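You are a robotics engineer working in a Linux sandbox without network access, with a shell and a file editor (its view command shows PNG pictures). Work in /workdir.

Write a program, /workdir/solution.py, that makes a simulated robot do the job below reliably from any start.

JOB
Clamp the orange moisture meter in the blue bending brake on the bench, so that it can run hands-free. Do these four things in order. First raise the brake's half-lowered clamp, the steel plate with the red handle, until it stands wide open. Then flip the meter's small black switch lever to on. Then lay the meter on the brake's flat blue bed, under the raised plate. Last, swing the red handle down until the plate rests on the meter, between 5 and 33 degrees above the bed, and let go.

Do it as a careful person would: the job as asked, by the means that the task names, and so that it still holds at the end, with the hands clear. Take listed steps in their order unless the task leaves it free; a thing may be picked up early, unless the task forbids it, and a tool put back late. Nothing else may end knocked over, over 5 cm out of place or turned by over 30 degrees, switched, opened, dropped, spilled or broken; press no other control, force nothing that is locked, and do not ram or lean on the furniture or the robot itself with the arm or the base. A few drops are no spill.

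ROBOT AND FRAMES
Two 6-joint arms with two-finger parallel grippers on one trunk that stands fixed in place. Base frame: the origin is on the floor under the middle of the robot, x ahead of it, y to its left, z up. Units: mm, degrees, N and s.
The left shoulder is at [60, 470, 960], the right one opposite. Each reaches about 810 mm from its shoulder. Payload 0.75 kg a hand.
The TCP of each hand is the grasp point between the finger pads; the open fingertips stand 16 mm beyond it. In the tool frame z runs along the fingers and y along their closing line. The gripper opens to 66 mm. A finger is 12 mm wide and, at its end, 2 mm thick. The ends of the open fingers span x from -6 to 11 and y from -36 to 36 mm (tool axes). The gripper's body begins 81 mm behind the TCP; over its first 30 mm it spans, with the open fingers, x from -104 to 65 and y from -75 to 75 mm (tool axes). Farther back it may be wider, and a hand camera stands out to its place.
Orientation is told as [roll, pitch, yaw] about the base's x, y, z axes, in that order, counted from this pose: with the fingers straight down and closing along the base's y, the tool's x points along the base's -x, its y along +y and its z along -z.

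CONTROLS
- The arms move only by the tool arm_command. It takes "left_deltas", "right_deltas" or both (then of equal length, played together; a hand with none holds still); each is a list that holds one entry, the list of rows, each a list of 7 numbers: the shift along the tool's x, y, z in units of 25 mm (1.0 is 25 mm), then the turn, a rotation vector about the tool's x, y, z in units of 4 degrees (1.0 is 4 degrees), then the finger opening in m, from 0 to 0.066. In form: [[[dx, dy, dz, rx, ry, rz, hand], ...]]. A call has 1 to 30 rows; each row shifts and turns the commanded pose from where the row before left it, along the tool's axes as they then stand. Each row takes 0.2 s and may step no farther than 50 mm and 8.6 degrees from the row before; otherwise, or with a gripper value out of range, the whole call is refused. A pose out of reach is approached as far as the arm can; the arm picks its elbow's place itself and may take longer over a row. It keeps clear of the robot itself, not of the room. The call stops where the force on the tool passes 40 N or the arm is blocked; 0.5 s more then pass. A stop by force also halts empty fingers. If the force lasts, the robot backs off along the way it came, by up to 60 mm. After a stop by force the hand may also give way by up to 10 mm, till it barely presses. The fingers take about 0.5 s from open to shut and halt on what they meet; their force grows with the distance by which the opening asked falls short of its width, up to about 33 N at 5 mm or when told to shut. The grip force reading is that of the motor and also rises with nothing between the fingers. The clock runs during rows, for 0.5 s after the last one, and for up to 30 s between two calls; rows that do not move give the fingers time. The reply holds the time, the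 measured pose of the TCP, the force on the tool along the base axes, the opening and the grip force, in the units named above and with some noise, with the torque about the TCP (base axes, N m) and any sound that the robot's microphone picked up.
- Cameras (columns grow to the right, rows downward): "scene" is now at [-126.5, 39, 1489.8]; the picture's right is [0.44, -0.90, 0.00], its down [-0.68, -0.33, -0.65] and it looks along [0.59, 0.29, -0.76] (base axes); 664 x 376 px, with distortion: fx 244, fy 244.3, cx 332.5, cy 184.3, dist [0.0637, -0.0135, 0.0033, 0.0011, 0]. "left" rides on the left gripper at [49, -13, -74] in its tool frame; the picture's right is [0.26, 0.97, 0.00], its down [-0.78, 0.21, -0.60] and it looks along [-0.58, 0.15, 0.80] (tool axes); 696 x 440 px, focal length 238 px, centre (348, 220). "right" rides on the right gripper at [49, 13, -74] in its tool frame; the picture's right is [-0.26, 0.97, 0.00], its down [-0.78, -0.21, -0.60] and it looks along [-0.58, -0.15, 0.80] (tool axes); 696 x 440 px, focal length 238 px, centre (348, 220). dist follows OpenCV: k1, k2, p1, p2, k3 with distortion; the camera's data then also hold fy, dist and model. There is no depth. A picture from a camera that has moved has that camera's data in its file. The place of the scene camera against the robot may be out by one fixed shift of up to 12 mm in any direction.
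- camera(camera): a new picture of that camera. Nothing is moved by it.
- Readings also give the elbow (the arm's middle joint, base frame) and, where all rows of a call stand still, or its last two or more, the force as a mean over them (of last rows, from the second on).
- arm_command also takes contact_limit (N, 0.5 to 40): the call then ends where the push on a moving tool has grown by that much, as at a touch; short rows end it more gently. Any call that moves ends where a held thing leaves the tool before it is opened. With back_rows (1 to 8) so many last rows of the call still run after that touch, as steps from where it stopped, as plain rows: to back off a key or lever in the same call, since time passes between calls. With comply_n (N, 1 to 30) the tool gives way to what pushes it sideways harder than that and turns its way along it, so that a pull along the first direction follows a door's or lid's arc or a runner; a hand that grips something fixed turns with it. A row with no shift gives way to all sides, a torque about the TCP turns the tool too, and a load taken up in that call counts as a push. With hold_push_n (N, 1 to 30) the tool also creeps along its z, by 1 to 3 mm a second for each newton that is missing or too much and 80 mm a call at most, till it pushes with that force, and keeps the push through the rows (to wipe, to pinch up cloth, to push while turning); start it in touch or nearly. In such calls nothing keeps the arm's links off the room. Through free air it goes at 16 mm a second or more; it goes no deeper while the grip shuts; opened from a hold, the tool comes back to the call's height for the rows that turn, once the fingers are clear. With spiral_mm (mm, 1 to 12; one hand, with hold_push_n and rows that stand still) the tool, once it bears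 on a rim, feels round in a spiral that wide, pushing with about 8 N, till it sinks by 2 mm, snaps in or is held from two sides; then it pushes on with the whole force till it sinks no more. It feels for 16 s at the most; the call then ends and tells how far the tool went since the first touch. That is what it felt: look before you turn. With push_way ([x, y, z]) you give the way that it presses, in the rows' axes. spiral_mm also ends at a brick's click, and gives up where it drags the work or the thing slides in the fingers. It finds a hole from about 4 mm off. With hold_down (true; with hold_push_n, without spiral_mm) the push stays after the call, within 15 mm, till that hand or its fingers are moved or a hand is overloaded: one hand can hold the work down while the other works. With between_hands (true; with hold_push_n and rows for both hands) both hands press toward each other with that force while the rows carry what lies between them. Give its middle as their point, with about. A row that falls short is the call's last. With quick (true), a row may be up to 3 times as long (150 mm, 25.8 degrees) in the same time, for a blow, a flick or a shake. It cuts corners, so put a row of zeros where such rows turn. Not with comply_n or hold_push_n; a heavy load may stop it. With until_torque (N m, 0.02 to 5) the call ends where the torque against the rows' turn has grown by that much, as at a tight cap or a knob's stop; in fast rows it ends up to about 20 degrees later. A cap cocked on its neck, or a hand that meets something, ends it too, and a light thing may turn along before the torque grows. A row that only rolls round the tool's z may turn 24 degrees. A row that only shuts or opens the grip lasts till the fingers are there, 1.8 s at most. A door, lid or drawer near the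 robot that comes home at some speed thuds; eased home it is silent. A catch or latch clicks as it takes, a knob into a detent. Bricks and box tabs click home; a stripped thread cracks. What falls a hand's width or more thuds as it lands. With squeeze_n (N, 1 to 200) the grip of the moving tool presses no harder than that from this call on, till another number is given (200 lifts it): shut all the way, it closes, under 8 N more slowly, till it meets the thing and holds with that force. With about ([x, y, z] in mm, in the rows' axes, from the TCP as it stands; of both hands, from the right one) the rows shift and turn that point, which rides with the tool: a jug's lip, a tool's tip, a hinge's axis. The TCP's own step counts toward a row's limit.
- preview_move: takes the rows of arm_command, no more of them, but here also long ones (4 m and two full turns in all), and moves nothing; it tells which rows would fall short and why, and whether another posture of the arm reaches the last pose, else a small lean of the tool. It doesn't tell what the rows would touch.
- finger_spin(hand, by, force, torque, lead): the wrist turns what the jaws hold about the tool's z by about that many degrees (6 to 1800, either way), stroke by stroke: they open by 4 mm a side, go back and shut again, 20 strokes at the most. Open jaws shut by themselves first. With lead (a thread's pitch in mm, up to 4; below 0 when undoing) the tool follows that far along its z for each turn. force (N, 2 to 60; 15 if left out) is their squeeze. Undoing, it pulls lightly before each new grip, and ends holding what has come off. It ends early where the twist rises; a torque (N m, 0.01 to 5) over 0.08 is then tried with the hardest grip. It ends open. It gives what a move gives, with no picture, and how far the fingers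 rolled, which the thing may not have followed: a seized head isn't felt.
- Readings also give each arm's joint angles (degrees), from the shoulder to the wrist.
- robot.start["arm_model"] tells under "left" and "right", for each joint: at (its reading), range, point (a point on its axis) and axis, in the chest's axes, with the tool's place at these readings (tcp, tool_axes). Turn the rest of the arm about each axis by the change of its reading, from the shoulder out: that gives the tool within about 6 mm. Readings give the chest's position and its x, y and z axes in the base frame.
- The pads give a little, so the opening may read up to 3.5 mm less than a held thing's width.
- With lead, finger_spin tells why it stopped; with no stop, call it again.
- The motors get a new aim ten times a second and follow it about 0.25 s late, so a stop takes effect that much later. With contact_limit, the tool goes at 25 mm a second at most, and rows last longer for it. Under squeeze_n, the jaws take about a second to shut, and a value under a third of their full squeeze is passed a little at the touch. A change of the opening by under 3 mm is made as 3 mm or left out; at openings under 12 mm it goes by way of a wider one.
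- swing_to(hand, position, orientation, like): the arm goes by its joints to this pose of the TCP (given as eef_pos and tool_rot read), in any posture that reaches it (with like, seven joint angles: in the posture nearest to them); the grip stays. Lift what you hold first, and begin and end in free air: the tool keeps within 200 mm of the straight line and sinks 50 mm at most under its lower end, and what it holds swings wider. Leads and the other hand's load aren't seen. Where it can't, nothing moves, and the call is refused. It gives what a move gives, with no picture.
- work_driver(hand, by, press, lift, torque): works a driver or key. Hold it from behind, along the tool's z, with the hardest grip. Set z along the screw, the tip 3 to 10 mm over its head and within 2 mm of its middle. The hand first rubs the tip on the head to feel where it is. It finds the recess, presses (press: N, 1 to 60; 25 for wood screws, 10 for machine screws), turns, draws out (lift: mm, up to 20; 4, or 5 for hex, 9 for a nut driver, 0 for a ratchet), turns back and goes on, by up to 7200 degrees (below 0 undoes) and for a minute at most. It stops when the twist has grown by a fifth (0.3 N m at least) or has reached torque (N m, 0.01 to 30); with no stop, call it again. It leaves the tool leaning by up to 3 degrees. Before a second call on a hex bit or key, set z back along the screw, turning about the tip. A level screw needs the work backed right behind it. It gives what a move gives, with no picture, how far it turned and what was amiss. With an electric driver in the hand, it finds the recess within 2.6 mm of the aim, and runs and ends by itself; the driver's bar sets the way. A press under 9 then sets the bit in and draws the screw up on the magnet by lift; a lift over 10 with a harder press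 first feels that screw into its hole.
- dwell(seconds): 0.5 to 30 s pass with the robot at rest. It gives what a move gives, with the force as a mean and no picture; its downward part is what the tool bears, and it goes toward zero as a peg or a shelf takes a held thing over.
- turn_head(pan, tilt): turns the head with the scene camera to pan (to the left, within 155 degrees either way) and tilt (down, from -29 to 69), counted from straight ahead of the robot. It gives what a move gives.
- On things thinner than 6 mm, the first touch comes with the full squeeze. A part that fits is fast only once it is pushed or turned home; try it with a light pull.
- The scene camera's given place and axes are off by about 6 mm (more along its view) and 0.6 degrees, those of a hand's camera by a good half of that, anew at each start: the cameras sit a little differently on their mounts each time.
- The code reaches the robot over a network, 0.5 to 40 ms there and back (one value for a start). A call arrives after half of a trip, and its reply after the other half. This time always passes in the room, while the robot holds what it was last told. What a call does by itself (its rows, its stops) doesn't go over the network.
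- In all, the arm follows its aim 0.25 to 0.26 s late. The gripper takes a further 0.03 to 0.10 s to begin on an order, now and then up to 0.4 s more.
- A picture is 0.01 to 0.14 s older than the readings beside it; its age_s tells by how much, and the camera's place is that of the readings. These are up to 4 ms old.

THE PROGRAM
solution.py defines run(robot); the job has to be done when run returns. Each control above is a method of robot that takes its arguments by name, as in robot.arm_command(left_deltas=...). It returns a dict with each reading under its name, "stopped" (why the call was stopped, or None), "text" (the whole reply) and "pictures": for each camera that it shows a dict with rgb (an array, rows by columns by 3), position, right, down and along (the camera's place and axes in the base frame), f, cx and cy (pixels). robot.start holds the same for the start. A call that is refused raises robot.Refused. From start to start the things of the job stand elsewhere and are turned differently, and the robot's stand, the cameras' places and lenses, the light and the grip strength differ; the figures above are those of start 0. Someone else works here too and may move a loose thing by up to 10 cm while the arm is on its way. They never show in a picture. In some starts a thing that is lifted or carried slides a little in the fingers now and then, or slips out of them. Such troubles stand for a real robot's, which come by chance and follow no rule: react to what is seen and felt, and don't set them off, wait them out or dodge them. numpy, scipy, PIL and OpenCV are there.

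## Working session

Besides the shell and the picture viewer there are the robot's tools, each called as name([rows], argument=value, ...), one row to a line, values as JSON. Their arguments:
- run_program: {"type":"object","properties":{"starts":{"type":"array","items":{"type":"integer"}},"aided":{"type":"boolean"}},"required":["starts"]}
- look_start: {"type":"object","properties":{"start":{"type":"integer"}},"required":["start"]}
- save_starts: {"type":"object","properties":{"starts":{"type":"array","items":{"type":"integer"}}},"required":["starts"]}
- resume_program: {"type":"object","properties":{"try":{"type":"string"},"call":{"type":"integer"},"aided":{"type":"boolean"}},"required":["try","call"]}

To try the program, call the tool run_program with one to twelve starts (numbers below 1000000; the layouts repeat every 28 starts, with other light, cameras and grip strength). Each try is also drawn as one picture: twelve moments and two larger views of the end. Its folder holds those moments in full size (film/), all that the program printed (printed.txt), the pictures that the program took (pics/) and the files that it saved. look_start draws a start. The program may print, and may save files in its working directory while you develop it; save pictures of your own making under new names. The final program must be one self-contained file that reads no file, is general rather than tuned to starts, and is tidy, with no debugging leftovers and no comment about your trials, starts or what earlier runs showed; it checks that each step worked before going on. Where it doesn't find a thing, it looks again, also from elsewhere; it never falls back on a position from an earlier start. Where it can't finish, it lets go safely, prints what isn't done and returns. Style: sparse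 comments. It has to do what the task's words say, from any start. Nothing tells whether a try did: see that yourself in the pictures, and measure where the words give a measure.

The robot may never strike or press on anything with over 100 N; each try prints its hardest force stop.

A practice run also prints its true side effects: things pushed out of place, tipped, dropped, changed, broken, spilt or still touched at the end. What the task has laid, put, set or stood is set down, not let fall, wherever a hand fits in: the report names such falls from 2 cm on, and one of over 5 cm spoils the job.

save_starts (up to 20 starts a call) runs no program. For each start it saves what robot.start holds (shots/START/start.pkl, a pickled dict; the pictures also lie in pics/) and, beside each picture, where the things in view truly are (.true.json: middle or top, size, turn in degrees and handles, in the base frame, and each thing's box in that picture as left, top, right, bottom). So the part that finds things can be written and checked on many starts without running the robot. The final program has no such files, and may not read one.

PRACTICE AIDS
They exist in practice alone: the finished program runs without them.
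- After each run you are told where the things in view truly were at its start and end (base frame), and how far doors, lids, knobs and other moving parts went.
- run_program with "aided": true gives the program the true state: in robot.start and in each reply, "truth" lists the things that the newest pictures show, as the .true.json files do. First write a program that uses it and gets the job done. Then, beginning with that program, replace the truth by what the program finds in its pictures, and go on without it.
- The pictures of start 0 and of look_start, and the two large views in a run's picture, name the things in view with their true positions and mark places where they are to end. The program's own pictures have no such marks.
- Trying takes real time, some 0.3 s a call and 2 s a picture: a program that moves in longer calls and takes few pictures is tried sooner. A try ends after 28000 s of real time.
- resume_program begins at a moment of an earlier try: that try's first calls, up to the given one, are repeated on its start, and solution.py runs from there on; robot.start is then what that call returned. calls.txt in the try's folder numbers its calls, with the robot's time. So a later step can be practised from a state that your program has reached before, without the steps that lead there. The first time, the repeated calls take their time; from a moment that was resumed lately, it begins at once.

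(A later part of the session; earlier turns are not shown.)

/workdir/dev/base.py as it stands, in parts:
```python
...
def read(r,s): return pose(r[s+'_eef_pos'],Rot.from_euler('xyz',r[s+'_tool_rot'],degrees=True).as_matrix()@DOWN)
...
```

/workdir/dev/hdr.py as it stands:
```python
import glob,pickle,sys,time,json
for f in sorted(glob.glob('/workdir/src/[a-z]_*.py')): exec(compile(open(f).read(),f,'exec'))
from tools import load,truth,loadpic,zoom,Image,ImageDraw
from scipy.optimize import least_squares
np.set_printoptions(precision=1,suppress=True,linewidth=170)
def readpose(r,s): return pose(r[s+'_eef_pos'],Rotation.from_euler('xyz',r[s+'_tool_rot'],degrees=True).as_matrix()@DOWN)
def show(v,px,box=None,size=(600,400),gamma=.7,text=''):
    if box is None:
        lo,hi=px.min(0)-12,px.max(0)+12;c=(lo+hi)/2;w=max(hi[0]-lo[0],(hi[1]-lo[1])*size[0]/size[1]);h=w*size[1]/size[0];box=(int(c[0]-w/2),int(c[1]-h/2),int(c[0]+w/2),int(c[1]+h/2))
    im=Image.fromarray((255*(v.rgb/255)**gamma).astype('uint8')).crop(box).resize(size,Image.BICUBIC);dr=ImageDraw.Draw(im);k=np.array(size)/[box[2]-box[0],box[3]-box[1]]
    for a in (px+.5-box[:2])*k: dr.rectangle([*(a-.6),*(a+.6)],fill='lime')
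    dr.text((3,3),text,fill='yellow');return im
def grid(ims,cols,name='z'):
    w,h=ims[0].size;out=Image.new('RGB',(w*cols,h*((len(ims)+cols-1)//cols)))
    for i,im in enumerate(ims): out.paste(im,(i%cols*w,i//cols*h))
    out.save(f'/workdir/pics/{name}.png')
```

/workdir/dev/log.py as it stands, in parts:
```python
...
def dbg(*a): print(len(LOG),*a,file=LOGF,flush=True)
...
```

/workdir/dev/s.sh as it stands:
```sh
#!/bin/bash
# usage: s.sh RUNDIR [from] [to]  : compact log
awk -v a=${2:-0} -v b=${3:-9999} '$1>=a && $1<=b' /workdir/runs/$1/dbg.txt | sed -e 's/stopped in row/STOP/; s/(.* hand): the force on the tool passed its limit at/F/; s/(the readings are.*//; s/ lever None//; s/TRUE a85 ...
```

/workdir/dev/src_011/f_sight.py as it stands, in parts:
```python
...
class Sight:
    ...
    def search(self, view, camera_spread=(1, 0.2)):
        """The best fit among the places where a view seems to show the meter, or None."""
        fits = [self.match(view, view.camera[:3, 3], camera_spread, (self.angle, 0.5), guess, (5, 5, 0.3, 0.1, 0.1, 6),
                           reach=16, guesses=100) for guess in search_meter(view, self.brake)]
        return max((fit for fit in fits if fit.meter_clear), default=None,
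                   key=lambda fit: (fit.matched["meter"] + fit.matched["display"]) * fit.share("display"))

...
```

```bash
cd /workdir && for r in runs/017_*; do r=$(basename $r); echo "## $r"; dev/s.sh $r | grep -E '== (carry|flip|swing|stroke)|!!|STOP|heard' | cut -c1-110; done; for r in 012_start16 012_start18 017_start17 017_start19 017_start20; do echo "## $r"; dev/s.sh $r | grep -B2 -m1 '!!' | cut -c1-230; done
```

```text
## 017_start17
2 == swing 85.0
25 == carry right g-36 t38 c+1 (-230.0,-145.0,0.0|-0.0)
27 !! take Trouble("the meter isn't where it was")
27 !! carry Trouble("the meter isn't where it was")
29 == flip left g36 t-10 c-1 g-14 t46 c+1
44 == stroke right g-14 t46 c+1 4
54 r n 1 t 105.9 at [367.8 55.3 918. ] F [ -9 -12 1] o 0.0 heard=click
64 == carry left g36 t-20 c-1 (-230.0,-145.0,0.0|-0.0)
84 == carry left g-10 t20 c+1 (-185.0,-225.0,0.0|-60.0)
111 == carry right g2 t30 c+1 (-170.0,-225.0,0.0|-60.0)
132 == carry right g2 t30 c+1 (-185.0,-225.0,0.0|-60.0)
152 == carry left g2 t44 c+1 (-60.0,-138.0,100.0|-60.0)
188 == swing 17.25
## 017_start19
2 == swing 85.0
25 == carry left g2 t-15 c+1 (-230.0,-185.0,0.0|-180.0)
31 !! take Trouble("the meter isn't where it was")
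31 !! carry Trouble("the meter isn't where it was")
34 == carry right g10 t-38 c-1 (-170.0,-245.0,0.0|75.0)
57 == flip left g22 t-30 c-1 g-10 t29 c+1
77 == stroke right g-10 t29 c+1 4
88 r n 2 t 164.1 at [433.1 -12.6 919.6] F [28 16 -2] o 0.0 heard=click
99 == carry left g14 t-15 c+1 (-215.0,-225.0,0.0|30.0)
120 == carry right g-10 t55 c+1 (-60.0,-146.0,100.0|-25.0)
150 == swing 18.0
## 017_start20
2 == swing 85.0
25 == carry right g-14 t15 c-1 (-215.0,-225.0,0.0|0.0)
32 !! take Trouble("the meter isn't where it was")
32 !! carry Trouble("the meter isn't where it was")
34 == carry right g-2 t15 c-1 (-215.0,-225.0,0.0|0.0)
57 == flip left g36 t0 c-1 g-15 t50 c+1
76 == stroke right g-15 t50 c+1 4
87 r n 1 t 152.4 at [344.2 -70.6 919.1] F [-9 -8 2] o 0.0 heard=click
97 == carry right g-10 t44 c+1 (-50.0,-146.0,100.0|-25.0)
128 == swing 18.25
## 017_start21
2 == swing 85.0
24 == carry right g-10 t38 c+1 (-230.0,-145.0,0.0|0.0)
47 == flip left g36 t-20 c-1 g-15 t50 c+1
61 == stroke right g-15 t50 c+1 4
71 r n 2 t 125.6 at [345.9 104.8 918.1] F [-10 -15 1] o 0.0 heard=click
81 == carry left g-22 t20 c+1 (-170.0,-225.0,0.0|-75.0)
110 == carry left g-10 t38 c+1 (-20.0,-138.0,100.0|-60.0)
141 == swing 17.0
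## 017_start23
2 == swing 85.0
25 == carry right g-10 t38 c+1 (-230.0,-145.0,0.0|0.0)
52 == flip left g36 t-20 c-1 g-13 t40 c+1
68 == stroke right g-13 t40 c+1 4
77 r n 1 t 134.5 at [328. -3.5 919.8] F [ -9 -13 1] o 0.0 heard=click
87 == carry right g-10 t38 c+1 (-60.0,-146.0,100.0|-25.0)
115 == swing 18.25
## 017_start25
2 == swing 85.0
25 == carry right g-22 t10 c+1 (-200.0,-225.0,0.0|-135.0)
48 == flip right g36 t-40 c-1 g-11 t30 c+1
64 == stroke left g-11 t30 c+1 4
76 l n 2 t 129.8 at [341. -1.6 925.3] F [-14 24 0] o 0.0 heard=click
87 == carry left g-10 t38 c+1 (-185.0,-225.0,0.0|-120.0)
109 == carry right g-10 t44 c+1 (-50.0,-146.0,100.0|-60.0)
141 == swing 15.75
## 017_start27
2 == swing 85.0
25 == carry left g-36 t30 c+1 (-185.0,-225.0,0.0|-135.0)
49 == flip right g36 t-40 c-1 g-11 t30 c+1
68 == stroke left g-11 t30 c+1 4
78 l n 2 t 134.5 at [364.6 -18.2 920.2] F [-12 18 0] o 0.0 heard=click
89 == carry right g22 t-38 c-1 (-200.0,-225.0,0.0|-135.0)
108 == carry left g-10 t30 c+1 (-185.0,-225.0,0.0|-120.0)
132 == carry right g-10 t44 c+1 (-40.0,-146.0,100.0|-60.0)
165 == swing 15.0
## 017_start42
2 == swing 85.0
24 == carry right g-10 t38 c+1 (-230.0,-145.0,0.0|-0.0)
43 == flip left g36 t-20 c-1 g-15 t50 c+1
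57 == stroke right g-15 t50 c+1 4
68 r n 2 t 121.2 at [333. 101.4 927.2] F [-11 -17 0] o 0.0 heard=click
78 == carry left g-22 t20 c+1 (-185.0,-225.0,0.0|-60.0)
105 == carry left g-10 t38 c+1 (-50.0,-138.0,100.0|-60.0)
139 == swing 17.0
## 012_start16
112 r n 24 t 184.7 at [338.6 -17.2 931.6] F [-10 -13 2] o 66.1 
113 LOOK r [ 0.5 0.5 0.4 -0.2 0.1 0. ] be 104/0.89 br 201/0.62 me 123/0.83 di 62/0.94 a85.0 (-219.4,-208.9,0.0|0.1) tcp [ -7.1 -31.9 72.8] t43 ON TRUE (-219.0,-207.5,0.0|0.0) tilt0 sw25
113 !! take Trouble("the meter isn't where it was")
## 012_start18
48 l n 10 t 94.6 at [386.3 96.2 951.8] F [-13 10 0] o 65.9 
49 LOOK l [ 0.8 3.7 -1.7 -0.2 -1.8 -0.2] be 74/0.90 br 202/0.68 me 93/0.28 di 72/0.06 a85.2 (-230.4,-145.9,0.0|-0.2) tcp [ 3.3 66.2 88.1] t-20 NOMETER TRUE (-207.0,-216.5,0.0|0.0) tilt0 sw-25
49 !! take Trouble("the meter isn't where it was")
## 017_start17
26 r n 26 t 62.7 at [392.5 -16.3 936.1] F [-14 -14 0] o 65.9 
27 LOOK r [16. 3.6 2.3 1.4 0.1 -2.6] be 90/0.89 br 233/0.63 me 90/0.71 di 32/0.89 a84.9 (-211.7,-149.0,0.0|10.3) tcp [ 17.1 -106.9 79.5] t39 off TRUE (-211.9,-139.4,0.0|10.0) tilt0 sw-25
27 !! take Trouble("the meter isn't where it was")
## 017_start19
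30 l n 4 t 68.6 at [407.2 5.9 908. ] F [ 11 -22 14] o 65.0 
31 LOOK l [-0.1 0.2 0.3 -0.1 -0. -0. ] be 19/0.81 br 453/0.65 me 100/0.62 di 72/0.87 a85.0 (-106.3,-234.7,0.0|108.7) tcp [ 9.4 55.7 45. ] t-15 off TRUE (-106.8,-234.0,0.0|108.0) tilt0 sw-25
31 !! take Trouble("the meter isn't where it was")
## 017_start20
31 r n 2 t 68.2 at [422.4 -55.9 907.8] F [ 0 -1 6] o 65.8 
32 LOOK r [-0.8 -1.6 -6.5 0.7 -0.6 0.3] be 28/0.80 br 435/0.67 cl 23/0.41 me 123/0.13 di 55/0.01 a84.8 (-125.9,-241.1,0.0|-51.3) tcp [ 1.6 -20.9 40.9] t16 NOMETER TRUE (-205.0,-233.2,0.0|-50.0) tilt0 sw-25
32 !! take Trouble("the meter isn't where it was")
```

```bash
cd /workdir && cat > dev/st.py <<'E'
exec(open('/workdir/dev/hdr.py').read())
import re,os
for d in sorted(sum((glob.glob('/workdir/runs/'+a+'_*') for a in sys.argv[1:]),[])):
    if not os.path.exists(d+'/dbg.txt'): continue
    L=open(d+'/dbg.txt').read().splitlines()
    for k,l in enumerate(L):
        if '== stroke' in l:
            rows=[]
            for m in L[k+2:]:
                g=re.search(r'at \[(.*?)\] F \[(.*?)\] o (\S+)(.*)',m)
                if not g: break
                rows.append((np.array(g[1].split(),float),np.array(g[2].split(),float),g[4]))
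                if 'click' in g[4] or 'stop' in g[4]: break
            P=np.array([r[0] for r in rows]);F=np.array([r[1] for r in rows])
            print(os.path.basename(d),l.split('stroke')[1],len(rows),'z',P[:,2].round().astype(int)-860,'maxF %.0f'%np.linalg.norm(F,axis=1).max(),'run %.0f'%np.linalg.norm(P[-1,:2]-P[0,:2]),rows[-1][2][:30])
E
cd dev; python3 st.py 012 017
```

```text
012_start15  left g-10 t28 c+1 4 9 z [60 58 58 60 60 58 58 60 61] maxF 18 run 29   heard=click
012_start16  right g-14 t46 c+1 4 9 z [54 51 53 54 51 50 53 58 57] maxF 26 run 31   heard=click
012_start18  right g-15 t50 c+1 4 9 z [57 56 56 56 54 54 57 59 58] maxF 18 run 31   heard=click
012_start21  right g-15 t50 c+1 4 9 z [56 55 56 54 51 52 57 58 56] maxF 22 run 31   heard=click
012_start24  right g-12 t37 c+1 4 10 z [57 56 56 57 56 56 56 55 59 60] maxF 23 run 34   heard=click
012_start42  right g-7 t19 c+1 4 10 z [55 57 57 58 58 58 60 61 61 52] maxF 32 run 30   heard=click
017_start17  right g-14 t46 c+1 4 9 z [53 53 54 53 50 50 50 51 58] maxF 24 run 33   heard=click
017_start19  right g-10 t29 c+1 4 10 z [60 52 56 56 57 59 59 60 60 60] maxF 35 run 31   heard=click
017_start20  right g-15 t50 c+1 4 10 z [53 55 54 55 54 52 51 51 55 59] maxF 22 run 32   heard=click
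017_start21  right g-15 t50 c+1 4 9 z [56 54 56 55 53 52 54 59 58] maxF 23 run 29   heard=click
017_start23  right g-13 t40 c+1 4 8 z [56 57 56 57 55 56 60 60] maxF 19 run 28   heard=click
017_start25  left g-11 t30 c+1 4 11 z [61 59 59 60 59 60 60 58 55 58 65] maxF 28 run 38   heard=click
017_start27  left g-11 t30 c+1 4 9 z [58 60 59 59 58 56 58 62 60] maxF 23 run 31   heard=click
017_start42  right g-15 t50 c+1 4 10 z [56 54 54 54 52 50 49 49 57 67] maxF 33 run 37   heard=click
```

```bash
cd /workdir && for r in runs/01[0127]_*; do awk -v r=$r '/== take/{g=$4" "$5" "$6" "$7;first=1} /LOOK . held/{n++; if(/NOMETER/){b++; print r,g,(first?"FIRST":""),substr($0,1,170)} first=0} END{}' $r/dbg.txt; done | head -30; cat runs/01[0127]_*/dbg.txt | grep -c 'LOOK . held'; echo; grep -h 'LOOK' runs/01[27]_*/dbg.txt | grep -v held | grep -v CLOOK | grep -c . ;  grep 'LOOK' runs/01[27]_*/dbg.txt | grep -v held | grep -v CLOOK | grep NOMETER | grep -v 012_start21 | cut -c1-250; grep CLOOK runs/01[27]_*/dbg.txt | grep -c .;  grep CLOOK runs/01[27]_*/dbg.txt | grep NOCLAMP | cut -c1-250
```

```text
919

358
runs/012_start18/dbg.txt:49 LOOK l  [ 0.8  3.7 -1.7 -0.2 -1.8 -0.2] be 74/0.90 br 202/0.68 cl 0/0.00 me 93/0.28 di 72/0.06 a85.2 (-230.4,-145.9,0.0|-0.2) tcp [ 3.3 66.2 88.1] t-20 NOMETER   TRUE a85.0 TRUE (-207.0,-216.5,0.0|0.0) tilt0 TRUE sw-25
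runs/017_start20/dbg.txt:32 LOOK r  [-0.8 -1.6 -6.5  0.7 -0.6  0.3] be 28/0.80 br 435/0.67 cl 23/0.41 me 123/0.13 di 55/0.01 a84.8 (-125.9,-241.1,0.0|-51.3) tcp [  1.6 -20.9  40.9] t16 NOMETER   TRUE a85.0 TRUE (-205.0,-233.2,0.0|-50.0) tilt0 TRUE sw
78
```

```bash
cd /workdir && python3 - <<'E'
import glob,re,numpy as np
rows=[]
for f in sorted(glob.glob('runs/01[0127]_*/dbg.txt')):
    if '012_start42' in f: continue
    for l in open(f):
        m=re.search(r'(C?LOOK|SURVEY).*? be (\d+)/(\S+) br (\d+)/(\S+) cl (\d+)/(\S+) me (\d+)/(\S+) di (\d+)/(\S+)',l)
        if m and 'NOMETER' not in l and 'SURVEY False' not in l: rows.append((m[1]+('h' if 'held' in l else ''),*map(float,m.groups()[1:]),f,l))
for k in('LOOK','LOOKh','CLOOK','SURVEY'):
    R=[r for r in rows if r[0]==k];print(k,len(R))
    for n,i,mn in(('be',1,40),('br',3,40),('cl',5,40),('me',7,12),('di',9,5)):
        v=np.array([r[i+1] for r in R if r[i]>mn])
        if len(v): print('  ',n,len(v),np.percentile(v,[0,1,5,50]).round(2))
# pose errors
E=[]
for r in rows:
    m=re.search(r' \((\S+),(\S+),(\S+)\|(\S+)\).*TRUE \((\S+),(\S+),(\S+)\|(\S+)\)',r[-1])
    if m and r[0]!='CLOOK':
        v=np.array(m.groups(),float);e=v[:4]-v[4:];e[3]=(e[3]+180)%360-180;E.append((r[0],np.linalg.norm(e[:2]),abs(e[2]),abs(e[3]),r[-2],r[-1]))
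for k in('LOOK','LOOKh','SURVEY'):
    print(k,[np.percentile([e[i] for e in E if e[0]==k],[50,90,99,100]).round(1) for i in(1,2,3)])
for e in sorted(E,key=lambda e:-e[1])[:6]: print(e[4],e[5][:230].strip())
E
```

```text
LOOK 421
   be 400 [0.53 0.63 0.69 0.84]
   br 396 [0.38 0.49 0.53 0.65]
   cl 38 [0.26 0.32 0.44 0.59]
   me 421 [0.41 0.5  0.6  0.76]
   di 421 [0.53 0.56 0.73 0.9 ]
LOOKh 566
   be 452 [0.21 0.49 0.6  0.8 ]
   br 510 [0.45 0.51 0.54 0.66]
   cl 10 [0.48 0.48 0.48 0.59]
   me 566 [0.41 0.44 0.5  0.67]
   di 566 [0.61 0.64 0.7  0.84]
CLOOK 111
   be 17 [0.52 0.52 0.53 0.68]
   br 111 [0.44 0.45 0.5  0.65]
   cl 111 [0.51 0.52 0.53 0.58]
   me 86 [0.13 0.25 0.41 0.6 ]
   di 62 [0.32 0.38 0.44 0.57]
SURVEY 97
   be 97 [0.65 0.67 0.7  0.76]
   br 97 [0.67 0.67 0.69 0.73]
   cl 97 [0.61 0.62 0.62 0.76]
   me 97 [0.6  0.61 0.62 0.68]
   di 93 [0.51 0.59 0.67 0.79]
LOOK [array([ 1. ,  1.8,  5.4, 11.2]), array([0., 0., 0., 0.]), array([0.3, 0.5, 1.3, 1.6])]
LOOKh [array([1.1, 2.3, 4. , 8.9]), array([1.3, 3.2, 5.1, 6.1]), array([0.3, 0.6, 1. , 1.7])]
SURVEY [array([1.4, 2.3, 2.9, 3.1]), array([0., 0., 0., 0.]), array([0.4, 1.1, 1.7, 2. ])]
runs/010_start7/dbg.txt 26 LOOK r  [-14.7  10.4   3.1   1.3   1.3  -2. ] be 76/0.78 br 255/0.74 cl 14/0.89 me 106/0.76 di 44/0.92 a84.6 (-185.5,-246.2,0.0|-73.6) tcp [ -1.8 -46.2  94.3] t14  off  TRUE a85.0 TRUE (-175.2,-241.8,0.0|-74.0) tilt0 TRUE sw-25
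runs/017_start17/dbg.txt 27 LOOK r  [16.   3.6  2.3  1.4  0.1 -2.6] be 90/0.89 br 233/0.63 cl 0/0.00 me 90/0.71 di 32/0.89 a84.9 (-211.7,-149.0,0.0|10.3) tcp [  17.1 -106.9   79.5] t39  off  TRUE a85.0 TRUE (-211.9,-139.4,0.0|10.0) tilt0 TRUE sw-25
runs/010_start7/dbg.txt 61 LOOK r held [-3.9 -0.2  0.3  0.2  0.1  0. ] be 37/0.88 br 210/0.61 cl 0/0.00 me 109/0.56 di 66/0.66 a84.9 (-173.0,-226.5,12.5|-72.8) tcp [ -0.2 -14.3  18. ] t15    TRUE a85.0 TRUE (-164.2,-224.9,11.0|-73.0) tilt1 TRUE sw-25
runs/010_start22/dbg.txt 163 LOOK l  [ 0.4  1.4  0.  -0.4  0.  -0.1] be 0/0.00 br 294/0.55 cl 216/0.59 me 70/0.56 di 23/0.56 a84.7 (-44.4,-147.9,100.0|-59.8) tcp [-186.6  -33.9  136.4] t70    TRUE a85.0 TRUE (-48.6,-143.2,100.0|-60.0) tilt0 TRUE sw25
runs/017_start19/dbg.txt 28 LOOK l  [-2.   6.2 -4.6 -2.3  0.4 -3.5] be 38/0.77 br 467/0.65 cl 24/0.45 me 115/0.74 di 83/0.90 a85.0 (-153.9,-238.8,0.0|107.4) tcp [ 7.4 20.9 86.9] t-14    TRUE a85.0 TRUE (-147.8,-238.1,0.0|107.0) tilt0 TRUE sw-25
runs/017_start27/dbg.txt 147 LOOK r held [ 7.2  7.1  0.5 -1.9  1.9  1.8] be 96/0.77 br 268/0.64 cl 0/0.00 me 147/0.73 di 100/0.84 a85.2 (-126.8,-254.3,55.0|-90.4) tcp [ 0.3 -9.2 17.9] t44  ON  TRUE a85.0 TRUE (-130.5,-258.8,58.0|-92.0) tilt1 TRUE sw25
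```

```bash
cd /workdir; ls; wc -l src/*.py; cat src/h_job.py
```

```text
dev
pics
runs
shots
solution.py
src
start0
summ.py
  158 src/a_geo.py
   74 src/b_kin.py
  191 src/c_arm.py
  183 src/d_see.py
  129 src/e_find.py
  181 src/f_sight.py
  226 src/g_plan.py
  385 src/h_job.py
 1527 total


# ---------------------------------------------------------------- the job

PARKED = np.array([25.0, -45.0, 110.0, 0.0, 100.0, 0.0])
HANDLE_GAP = 44.0
WIDE_OPEN = CLAMP_OPEN - 4
HEAD_VIEWS = ((15, 45), (-10, 45), (40, 45), (15, 25), (-35, 30), (60, 30))


def hover(tool):
    """The pose before a grasp, with the fingertips just above the case."""
    return shifted(backed(tool, 26), UP * 26 * (1 + tool[2, 2]))


class Job:
    def __init__(self, robot):
        self.rig = Rig(robot)
        self.arms = list(self.rig.arms.values())
        self.sight = Sight(self.rig)
        self.plan = Planner(self.rig, self.sight)
        self.holder = self.grasp = self.held = None
        self.raised = False
        for arm in self.arms:
            self.sight.calibrate(arm, robot.start["pictures"][arm.side])

    # ---- getting about and finding things

    def travel(self, arm, goal):
        """Go through free air to a tool pose or to joint angles."""
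        for _ in range(6):
            q = arm.solve(goal)[0] if goal.ndim == 2 else goal
            if not arm.follow(self.plan.arm_route(arm, q), 36.0):
                return
        raise Trouble(f"the {arm.side} arm is held up on its way")

    def park(self, *busy):
        for arm in self.arms:
            if arm not in busy and np.abs(arm.q - PARKED).max() > 8:
                self.travel(arm, PARKED)

    @staticmethod
    def withdraw(arm):
        arm.straight(backed(arm.pose, 55))
        arm.set_grip(OPEN)

    def free_hands(self):
        """Let go of everything, the meter only where it lies, and take the arms out of the way."""
        for arm in self.arms:
            if arm.grip < OPEN and arm is not self.holder:
                self.withdraw(arm)
        self.park(self.holder)
        if self.held is not None:
            self.set_down(self.sight.beneath(self.sight.meter))
        elif self.holder:
            self.let_go()
        self.park()

    def find_brake(self):
        if self.sight.find_brake(self.sight.scene_view()):
            return
        for pan, tilt in HEAD_VIEWS:
            self.rig.call("turn_head", pan=pan, tilt=tilt)
            if self.sight.find_brake(self.sight.scene_view()):
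                return
        raise Trouble("the brake is not to be seen")

    def find_meter(self):
        sight = self.sight
        if sight.survey().meter_clear:
            return
        self.park()
        if sight.survey().meter_clear:
            return
        for arm, tool in self.plan.lookouts():
            self.park(arm)
            self.travel(arm, tool)
            if sight.look(arm).meter_clear:
                return
        raise Trouble("the meter is not to be seen")

    # ---- the clamp

    def handle(self, angle):
        return self.sight.brake @ handle_pose(angle)

    def take_handle(self):
        sight = self.sight
        arm = max(self.arms, key=lambda arm: arm.solve(self.handle(np.linspace(10, 90, 9)))[1].min())
        self.park()
        self.travel(arm, backed(self.handle(sight.angle), 90))
        for back in (45, 28):
            fit = sight.look_at_clamp(arm, 2)
            if not fit.clamp_clear:
                raise Trouble("the hand's camera doesn't show the clamp")
            if fit.meter_gone and sight.on_bed(sight.meter) and sight.angle > WIDE_OPEN:
                raise Trouble("the meter is no longer on the bed")
            arm.straight(backed(self.handle(sight.angle), back), within=3)
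        arm.set_grip(HANDLE_GAP)
        arm.straight(self.handle(sight.angle), pace=10, within=3.5)
        return arm

    def turn_clamp(self, arm, stop):
        """Turn the clamp by its handle till it meets what stops it near this angle; tells where it then stands."""
        def turned():
            _, y, z = apply(inverse(self.sight.brake @ clamp_frame(0)), arm.pose[:3, 3])
            return np.degrees(np.arctan2(z, -y))

        aim = angle = self.sight.angle
        offset, way, jams = angle - turned(), np.sign(stop - angle), 0
        while jams < 2 and way * (aim - angle) < 24 and way * (angle - stop) < 7:
            target = aim + way * max(way * (stop - aim), 2.5)
            halted = arm.trace(self.handle(np.linspace(aim, target, 30)), 8, False, self.handle(aim))
            gain = way * (turned() + offset - angle)
            angle += way * gain
            aim = angle if halted else target
            if way * (angle - stop) > -2 and (halted or gain < 1.1):
                break
            jams += bool(halted) and gain < 1.5
        return np.clip(angle - 2 * way, 0, CLAMP_OPEN)

    def swing(self, stop):
        """Take the handle, turn the clamp to a stop and let go. Gives what the hand's and the scene camera then show."""
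        arm = self.take_handle()
        try:
            if 8 < arm.set_grip(0) < 19:
                self.sight.angle = self.turn_clamp(arm, stop)
        finally:
            arm.relax(0.8)
            arm.set_grip(HANDLE_GAP)
        self.withdraw(arm)
        near = self.sight.look_at_clamp(arm, 5)
        self.park()
        far = self.sight.survey()
        if not near.clamp_clear and not far.clamp_clear:
            raise Trouble("the clamp is not to be seen")
        return near, far

    def raise_clamp(self):
        for _ in range(4):
            if self.sight.angle > WIDE_OPEN:
                break
            self.swing(CLAMP_OPEN)
        self.raised = self.sight.angle > WIDE_OPEN - 4
        if not self.raised:
            raise Trouble("the clamp doesn't stand wide open")

    def resting_angle(self):
        """The angle at which the plate meets the meter's case."""
        top = np.stack(np.meshgrid(np.linspace(-22, 22, 9), np.linspace(-59, 59, 25), [28.0]), -1).reshape(-1, 3)
        angles = np.arange(40, 0, -0.25)
        points = apply(inverse(self.sight.brake @ clamp_frame(angles)) @ self.sight.meter, top)
        return angles[np.argmax(CLAMP_PLATE.distance(points).min(1) < 1.5)]

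    def lower_clamp(self):
        resting = self.resting_angle()
        for _ in range(3):
            fits = self.swing(resting)
            if any(fit.meter_gone for fit in fits) or self.sight.angle < resting - 4:
                raise Trouble("the meter is not under the plate")
            if self.sight.angle < resting + 3:
                return
        raise Trouble("the plate doesn't come down on the meter")

    # ---- the meter

    def confirm(self, arm, expected):
        """Look at the meter and make sure that it lies about where it was planned for."""
        fit = self.sight.look(arm)
        distance, angle = gap(self.sight.meter, expected)
        if not fit.meter_clear or distance > 14 or angle > 9:
            raise Trouble("the meter isn't where it was")

    def straddle(self, arm, grasp):
        """Bring the open fingers down on both sides of the case; tells whether they got there."""
        sight, expected = self.sight, self.sight.meter

        def aside():
            return abs((inverse(sight.meter) @ arm.pose)[0, 3])

        self.travel(arm, backed(expected @ grasp, VIEW_BACK))
        self.confirm(arm, expected)
        for allowed in np.linspace(2.2, 3.6, 6):
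            arm.straight(backed(hover(sight.meter @ grasp), 20))
            arm.straight(hover(sight.meter @ grasp), within=2)
            self.confirm(arm, expected)
            goal = sight.meter @ grasp
            if aside() > allowed:
                arm.straight(hover(goal), within=2)
            if aside() > allowed:
                continue
            arm.press(goal, 7)
            short = gap(arm.pose, goal)[0]
            if short > 3.5 and (short < 10 or aside() < 2.5):
                arm.straight(goal, pace=7, within=3)
            if gap(arm.pose, goal)[0] < 7:
                return True
        arm.straight(backed(goal, VIEW_BACK))
        return False

    def take(self, arm, grasp):
        self.park(arm)
        if not self.straddle(arm, grasp):
            raise Trouble("the fingers don't get down round the meter")
        self.holder, self.grasp = arm, grasp
        if not 49 < arm.set_grip(0) < 60:
            raise Trouble("the meter isn't in the fingers")
        self.held = inverse(arm.pose) @ self.sight.meter
        self.held[1, 3] = 0.0
        self.watch()

    def watch(self):
        """Find how the meter sits in the hand."""
        arm = self.holder
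        if arm.reading("opening") < 45:
            self.held = None
            raise Trouble("the meter slipped out of the fingers")
        if self.sight.look(arm, self.held).meter_clear:
            self.held = inverse(arm.pose) @ self.sight.meter
        self.sight.meter = arm.pose @ self.held

    def let_go(self):
        arm = self.holder
        arm.relax()
        arm.set_grip(OPEN)
        tool, self.holder, self.held = arm.pose, None, None
        self.sight.meter = self.sight.beneath(self.sight.meter)
        arm.straight(hover(tool), pace=10)
        arm.straight(backed(tool, VIEW_BACK))

    def bearing(self):
        """The hand's pose on a level meter, and by how much the meter hangs down from that level."""
        level = pose(inverse(self.held)[:3, 3], self.grasp[:3, :3])
        return level, -apply(level @ self.held, [(x, y, 0) for x in (-22, 22) for y in (-58, 58)])[:, 2].min()

    def convey(self, goal, path=None):
        """Bring the held meter to just above a goal, in stages with a look after each."""
        arm = self.holder
        for _ in range(30):
            if path is None:
                path = self.plan.meter_route(arm, self.grasp, goal)
                if path is None:
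                    raise Trouble("there is no free way for the meter")
            level, droop = self.bearing()
            stage, path = shifted(path[:7] @ level, UP * droop), path[7:]
            halted = arm.trace(np.concatenate([line(arm.pose, stage[0])[1:-1], stage]), 11)
            self.watch()
            distance = gap(arm.pose, stage[-1])[0]
            if not len(path) and distance < 14:
                return
            if halted or distance > 10:
                path = None
        raise Trouble("the meter doesn't get to its place")

    def set_down(self, goal):
        arm = self.holder
        arm.straight(shifted(goal @ self.bearing()[0], 6 * UP), pace=7, within=3)
        self.watch()
        depth = 2.0
        for _ in range(4):
            halted = arm.press(shifted(goal @ self.bearing()[0], -depth * UP), 5)
            self.watch()
            height = self.sight.meter[2, 3] - goal[2, 3]
            if height < 3:
                break
            depth += 0 if halted else height
        self.let_go()

    def carry(self, arm, grasp, goal):
        origin, path = self.sight.meter, self.plan.meter_route(arm, grasp, goal)
        if path is None:
            return False
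        self.take(arm, grasp)
        try:
            self.convey(goal, path if gap(self.sight.meter, origin)[0] < 6 else None)
        except Trouble as trouble:
            if self.held is None:
                raise
            print(f"Putting the meter back: {trouble}.")
            goal = origin
            self.convey(goal)
        self.set_down(goal)
        if not self.sight.look(arm).meter_clear:
            raise Trouble("the meter doesn't lie where it was put")
        return True

    def stroke(self, arm, push, step):
        """Push the lever with the shut fingers, steering their tip along its upper end; tells whether it clicked."""
        meter = self.sight.meter
        aim = start = meter @ STROKE[0] @ push
        arm.set_grip(0)
        arm.straight(start, pace=10, within=2)
        self.rig.heard = ""
        for _ in range(int(90 / step)):
            aside, ahead, above = (inverse(meter @ STROKE[0]) @ arm.pose @ inverse(push))[:3, 3]
            if "click" in self.rig.heard or ahead > 46:
                break
            before, aim = aim, shifted(aim, meter[:3, :3] @ np.clip([-0.6 * aside, step, -0.6 * above], -step, step))
            if arm.trace(aim[None], 3 * step, False, before):
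                break
        arm.straight(start)
        self.withdraw(arm)
        return "click" in self.rig.heard

    def flip(self, holder, grasp, push):
        """One hand holds the meter on the bench while the other pushes its lever."""
        sight, pusher = self.sight, self.plan.other(holder)
        self.take(holder, grasp)
        if not sight.lit:
            holder.press(shifted(holder.pose, -4 * UP), 14)
            expected = sight.meter = sight.lay_flat(sight.meter)
            self.travel(pusher, backed(expected @ STROKE[0] @ push, VIEW_BACK))
            for step in (4, 7, 10):
                self.confirm(pusher, expected)
                pusher.straight(backed(sight.meter @ STROKE[0] @ push, 25), within=2.5)
                self.confirm(pusher, expected)
                sight.lit = sight.lit or self.stroke(pusher, push, step)
                if sight.lit:
                    break
            self.park(holder)
            self.watch()
        self.let_go()
        if not sight.look(holder).meter_clear:
            raise Trouble("the meter doesn't lie where it was held")
        if not sight.lit:
            self.plan.distrust(push)
        return True

    def laid(self):
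        """Whether the meter lies on the bed with its case under the plate and its lever clear of it."""
        if self.sight.meter is None:
            return False
        local = inverse(self.sight.brake) @ self.sight.meter
        lever = np.linalg.norm((apply(local, [(-8, -11, 58), (8, -11, 58)]) - [0, 0, HINGE_Z])[:, 1:], axis=1).min()
        return (self.sight.on_bed(self.sight.meter) and abs(local[0, 3]) < 72 and -160 < local[1, 3] < -120
                and abs(yaw_of(local)) < 75 and lever > 135 and 11 < self.resting_angle() < 28)

    def work_meter(self):
        """Switch the meter on and lay it on the bed, moving it on the bench where the arms need that."""
        for _ in range(8):
            if self.sight.lit and self.laid():
                return
            if not any(getattr(self, action)(*arguments) for action, *arguments in self.plan.options(self.sight.lit)):
                raise Trouble("the meter lies out of reach")
        raise Trouble("the meter isn't switched on and laid on the bed")

    # ---- the whole

    def do(self):
        self.find_brake()
        self.sight.survey()
        troubles = collections.Counter()
        while True:
            try:
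                if troubles:
                    self.free_hands()
                self.raise_clamp()
                self.find_meter()
                self.work_meter()
                return self.lower_clamp()
            except Trouble as trouble:
                troubles[str(trouble)] += 1
                if troubles[str(trouble)] > 5 or sum(troubles.values()) > 14:
                    raise
                print(f"Trying again: {trouble}.")

    def give_up(self, trouble):
        if self.sight.brake is not None:
            try:
                self.free_hands()
            except Trouble as further:
                print(f"The hands are not clear: {further}.")
        steps = {"raising the clamp": self.raised, "switching the meter on": self.sight.lit,
                 "laying the meter on the bed": self.laid(), "lowering the plate onto the meter": False}
        print(f"Stopped because {trouble}. Not done: {', '.join(step for step, done in steps.items() if not done)}.")


def run(robot):
    job = Job(robot)
    try:
        job.do()
    except Trouble as trouble:
        job.give_up(trouble)
    else:
        print(f"Done: the meter is on, and the plate rests on it at {job.sight.angle:.0f} degrees.")
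```

```bash
cd /workdir; cat src/g_plan.py
```

```text
# ---------------------------------------------------------------- planning

def grasp_pose(along, tilt, facing):
    """A grasp across the meter's case. The hand leans back from the end that its camera faces."""
    return pose([0, along, 21.0 - 0.04 * abs(tilt)], turn(2, 90 - 90 * facing) @ turn(0, tilt) @ turn(2, 270) @ DOWN)


def push_pose(tilt, heading):
    """A hand with the tip of its shut fingers at the origin, leaning back from +y."""
    return pose(axes=turn(2, heading) @ turn(0, tilt) @ turn(2, 270) @ DOWN) @ pose([-3.6, 0, -16])


def handle_pose(angle):
    """The grasp of the handle's near leg in the brake's frame. It pivots a little to stay off the bed and wall."""
    nod = -10 + 30 * (np.asarray(angle, float) - 15) / 70
    axes = turn(2, 22) @ turn(1, -nod) @ np.array([[0, 0, 1], [0, -1, 0], [1, 0, 0.0]])
    return clamp_frame(angle) @ pose([-BAR_HALF, BAR[1], 32], axes) @ pose([0, 0, 5])


def backed(T, by):
    return T @ pose([0, 0, -by])


CARRIES = [(along, tilt, facing) for facing in (1, -1) for tilt in (-15, 0, 10, 20, 30, 38, 44, 50, 55, 60)
           for along in (-36, -22, -10, 2, 14)]
CARRY_POSES = np.array([grasp_pose(along * facing, tilt, facing) for along, tilt, facing in CARRIES])
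CARRY_COSTS = np.array([0.12 * abs(along + 7 * np.sin(np.radians(tilt))) + 2 * (tilt < 0) for along, tilt, _ in CARRIES])
HOLD_POSES = np.array([grasp_pose(along, tilt, -1) for along in (22, 36) for tilt in range(0, 51, 10)])
PUSH_POSES = np.array([push_pose(tilt, heading) for tilt in (20, 30, 40, 50) for heading in range(-60, 61, 20)])
PUSH_COSTS = 3 * (1 - PUSH_POSES[:, 0, 1] ** 2)
STROKE = pose([(0, -58, 47), (0, -20, 47)])
METER_SPHERES = (np.array([(x, y, 14) for x in (-14, 14) for y in np.linspace(-51, 51, 6)] + [(0, 70, 14), (0, -28, 45)], float),
                 np.array([14.5] * 13 + [18.0]))
VIEW_BACK = 75.0
AMPLE, LEAST, DETOUR = 18.0, 3.0, 3.5
LIFT_BENCH, LIFT_BED = 16.0, 30.0
Stops = collections.namedtuple("Stops", "poses ease roll")


def spacing(a, b):
    """The least gap between two sets of spheres, each given as centres (..., n, 3) and radii."""
    distance = np.linalg.norm(a[0][..., :, None, :] - b[0][..., None, :, :], axis=-1)
    return (distance - a[1][:, None] - b[1]).min((-1, -2))


def on_bench(local):
    """How far points of the brake's frame lie inside the bench's near edges."""
    return np.minimum(local[..., 0] - BENCH_CORNER[0], local[..., 1] - BENCH_CORNER[1])


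class Planner:
    """Chooses grasps and places by their ease: the least room, in mm, that they leave to things and joint limits."""

    def __init__(self, rig, sight):
        self.arms, self.sight = list(rig.arms.values()), sight
        self.spots = self.beds = self.lay_worth = self.flip_worth = None
        self.push_costs = PUSH_COSTS

    def furniture(self, bench=True):
        things = BRAKE_BODY + Boxes(SURROUNDINGS.items[not bench:]) + (CLAMP_PLATE + CLAMP_HANDLE).moved(clamp_frame(self.sight.angle))
        return things.moved(self.sight.brake) + ROBOT_STAND

    def other(self, arm):
        return self.arms[1 - self.arms.index(arm)]

    def clearance(self, arm, q, things, opening=OPEN, tips=0.0):
        centres, radii = arm.spheres(q, opening)
        room = things.distance(centres) - radii
        room[..., FINGERTIPS] += tips
        return room.min(-1)

    def ease(self, arm, tools, opening=OPEN):
        q, room = arm.solve(tools)
        ease = np.minimum(1.5 * room, AMPLE)
        near = ease > 0
        if near.any():
            ease[near] = np.minimum(ease[near], self.clearance(arm, q[near], self.furniture(), opening, AMPLE - 2))
        return ease - 0.15 * np.maximum(48 - q[..., 2], 0)

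    def reach_ease(self, arm, meters, tools):
        """For each meter pose and each tool pose on it, with the way in."""
        tools = meters[:, None] @ tools
        return np.minimum(self.ease(arm, tools), self.ease(arm, backed(tools, VIEW_BACK)) + 3)

    def stops(self, meters):
        """Places of the meter with the ease of each arm's grasps there, and the wrist's roll in them."""
        ease = np.hstack([self.reach_ease(arm, meters, CARRY_POSES) - CARRY_COSTS for arm in self.arms])
        roll = np.hstack([arm.solve(meters[:, None] @ CARRY_POSES)[0][..., 5] for arm in self.arms])
        return Stops(meters, ease, roll)

    @staticmethod
    def links(start, goal):
        """Ease of carrying the meter, by start, goal and grasp."""
        turns = np.abs(wrap(np.subtract.outer(*([yaw_of(T) for T in stops.poses] for stops in (start, goal)))))
        unwound = (np.abs(start.roll[:, None] - goal.roll) < 160) & (turns < 140)[..., None]
        return np.where(unwound, np.minimum(start.ease[:, None], goal.ease), -np.inf)

    def flips(self, meters):
        """Ease by meter pose, holding arm, its grasp and the other hand's pose."""
        table = []
        for holder in self.arms:
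            pusher = self.other(holder)
            holds, pushes = meters[:, None] @ HOLD_POSES, meters[:, None] @ STROKE[1] @ PUSH_POSES
            push = np.minimum(self.reach_ease(pusher, meters, STROKE[0] @ PUSH_POSES), self.ease(pusher, pushes, 0.0))
            ease = np.minimum(self.reach_ease(holder, meters, HOLD_POSES)[:, :, None], push[:, None] - self.push_costs)
            m, h, p = np.nonzero(ease > 0)
            (a, ra), (b, rb) = (arm.spheres(arm.solve(T)[0], OPEN) for arm, T in ((holder, holds), (pusher, pushes)))
            apart = spacing((a[m, h, 12:], ra[12:]), (b[m, p, 12:], rb[12:]))
            ease[m, h, p] = np.minimum(ease[m, h, p], 0.5 * apart)
            table.append(ease)
        dragged = apply(inverse(self.sight.brake) @ meters, METER_SPHERES[0] + [0, 20, 0])
        ahead = (BRAKE_BODY.distance(dragged) - METER_SPHERES[1]).min(1) + 10
        return np.minimum(np.stack(table, 1), np.where(self.sight.on_bed(meters), 0, ahead)[:, None, None, None])

    def distrust(self, push):
        """Count against the pushes that are like one that failed."""
        self.push_costs = self.push_costs + 3.0 * np.array([gap(push, other)[1] < 25 for other in PUSH_POSES])
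        self.prepare()

    def prepare(self):
        """Rate spots on the bench by how well the job goes on from them."""
        brake = self.sight.brake
        x, y, yaw = np.mgrid[-230:-139:15, -245:-119:20, -180:180:15].reshape(3, -1)
        spots = pose(np.c_[x, y, 0 * x], turn(2, yaw))
        body = apply(spots, METER_SPHERES[0])
        inside = on_bench(body).min(1) - 14
        fit = (inside > 0) & ((BRAKE_BODY.distance(body) - METER_SPHERES[1]).min(1) > 18)
        self.spots = self.stops(brake @ spots[fit])
        self.spots.ease[:] -= 0.12 * np.maximum(25 - inside[fit], 0)[:, None]

        x, y, yaw = np.mgrid[-60:21:10, -146:-137:8, -60:61:5].reshape(3, -1)
        beds = pose(np.c_[x, y, np.full(len(x), BED_Z)], turn(2, yaw))
        fit = (METER_SOLID.distance(apply(inverse(beds), GAUGE_PINS)).min(1) > 15) & (np.abs(yaw) >= 20)
        self.beds = self.stops(brake @ beds[fit])
        lifted = self.stops(shifted(self.beds.poses, UP * LIFT_BED))
        self.beds.ease[:] = np.minimum(self.beds.ease, lifted.ease) - 0.05 * np.abs(x[fit])[:, None]

        moves = self.links(self.spots, self.spots).max(2)

        def spread(worth):
            for _ in range(3):
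                worth = np.maximum(worth, np.minimum(moves, worth).max(1) - DETOUR)
            return worth

        self.lay_worth = spread(self.links(self.spots, self.beds).max((1, 2)))
        self.flip_worth = spread(np.minimum(self.flips(self.spots.poses).max((1, 2, 3)), self.lay_worth + DETOUR))

    def options(self, switched):
        """What to do next with the meter, best first: flip its lever, or carry it to a spot or the bed."""
        if self.spots is None:
            self.prepare()
        meter = self.sight.meter
        now, found = self.stops(meter[None]), []
        goals = [(self.spots, self.lay_worth if switched else self.flip_worth, DETOUR)]
        if switched:
            goals.append((self.beds, np.full(len(self.beds.poses), np.inf), 0.0))
        else:
            ease = self.flips(meter[None])[0]
            for k in np.argsort(-ease, axis=None)[:3]:
                side, hold, push = np.unravel_index(k, ease.shape)
                found.append((ease.flat[k], ease.flat[k], ("flip", self.arms[side], HOLD_POSES[hold], PUSH_POSES[push])))
        for goal, onward, cost in goals:
            distance, angle = np.array([gap(meter, place) for place in goal.poses]).T
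            ease = self.links(now, goal)[0]
            worth = np.minimum(ease, onward[:, None]) + 0.05 * (now.ease + goal.ease - 2 * AMPLE)
            worth -= (cost + 0.003 * distance + 0.006 * angle)[:, None]
            worth[(distance < 12) & (angle < 10)] = -np.inf
            for k in np.argsort(-worth.max(0))[:6]:
                i, (side, grasp) = worth[:, k].argmax(), divmod(k, len(CARRY_POSES))
                found.append((worth[i, k], ease[i, k], ("carry", self.arms[side], CARRY_POSES[grasp], goal.poses[i])))
        return [option for _, ease, option in sorted(found, key=lambda item: -item[0]) if ease > LEAST]

    def lookouts(self):
        """Tool poses from which a hand's camera overlooks the bench beside and before the brake."""
        for x, y in ((-210, -240), (-90, -250), (-220, -100)):
            tools = self.sight.brake @ pose([x, y, 150]) @ PUSH_POSES
            ease = np.array([self.ease(arm, tools) for arm in self.arms]) + 3 * PUSH_POSES[:, 2, 2] ** 2
            side, best = np.unravel_index(ease.argmax(), ease.shape)
            if ease[side, best] > 10:
                yield self.arms[side], tools[best]

    def arm_route(self, arm, goal):
        things = self.furniture()
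        if self.sight.meter is not None:
            things += METER_SOLID.moved(self.sight.meter)
        other = self.other(arm)
        beside = other.spheres(other.q, other.reading("opening"))

        def clearance(q):
            return np.minimum(self.clearance(arm, q, things, arm.grip), spacing(arm.spheres(q, arm.grip), beside))

        path = route(arm.q, goal, MM_PER_DEGREE, (arm.kin.low, arm.kin.high), clearance, 30.0)
        if path is None:
            raise Trouble(f"no free way for the {arm.side} arm")
        return path

    def lifted(self, meter):
        """A level pose that clears the bench or the bed."""
        height = self.sight.brake[2, 3] + (BED_Z + LIFT_BED if self.sight.on_bed(meter) else LIFT_BENCH)
        return flat_pose(*meter[:2, 3], max(meter[2, 3], height), yaw_of(meter))

    def meter_route(self, arm, grasp, goal):
        """Level poses of the held meter to just above a goal, or None. It stays over the bench and rises well beside the brake."""
        brake, things, raised = self.sight.brake, self.furniture(), self.furniture(bench=False)
        overhang = boxes([(-165, 165, -210, 0, 62, BED_Z + 12)], brake)
        a, b = (np.r_[T[:3, 3], yaw_of(T)] for T in map(self.lifted, (self.sight.meter, goal)))
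        b[3] = a[3] + wrap(b[3] - a[3])

        def poses(states):
            return pose(states[:, :3], turn(2, states[:, 3]))

        def clearance(states):
            T = poses(states)
            q, room = arm.solve(T @ grasp)
            centres = apply(T, METER_SPHERES[0])
            body = (raised.distance(centres) - METER_SPHERES[1]).min(1)
            case = (overhang.distance(centres) - METER_SPHERES[1])[:, :-1].min(1)
            edge = on_bench(apply(inverse(brake), states[:, :3])) - 15
            return np.min([2.5 * room, self.clearance(arm, q, things, OPEN, AMPLE), body, case, edge], 0)

        low, high = np.minimum(a, b), np.maximum(a, b)
        limits = low - [150, 150, 0, 45], high + [150, 150, 0, 45]
        path = route(a, b, np.array([1, 1, 1, 2.0]), limits, clearance, 15.0)
        return None if path is None else poses(path)
```

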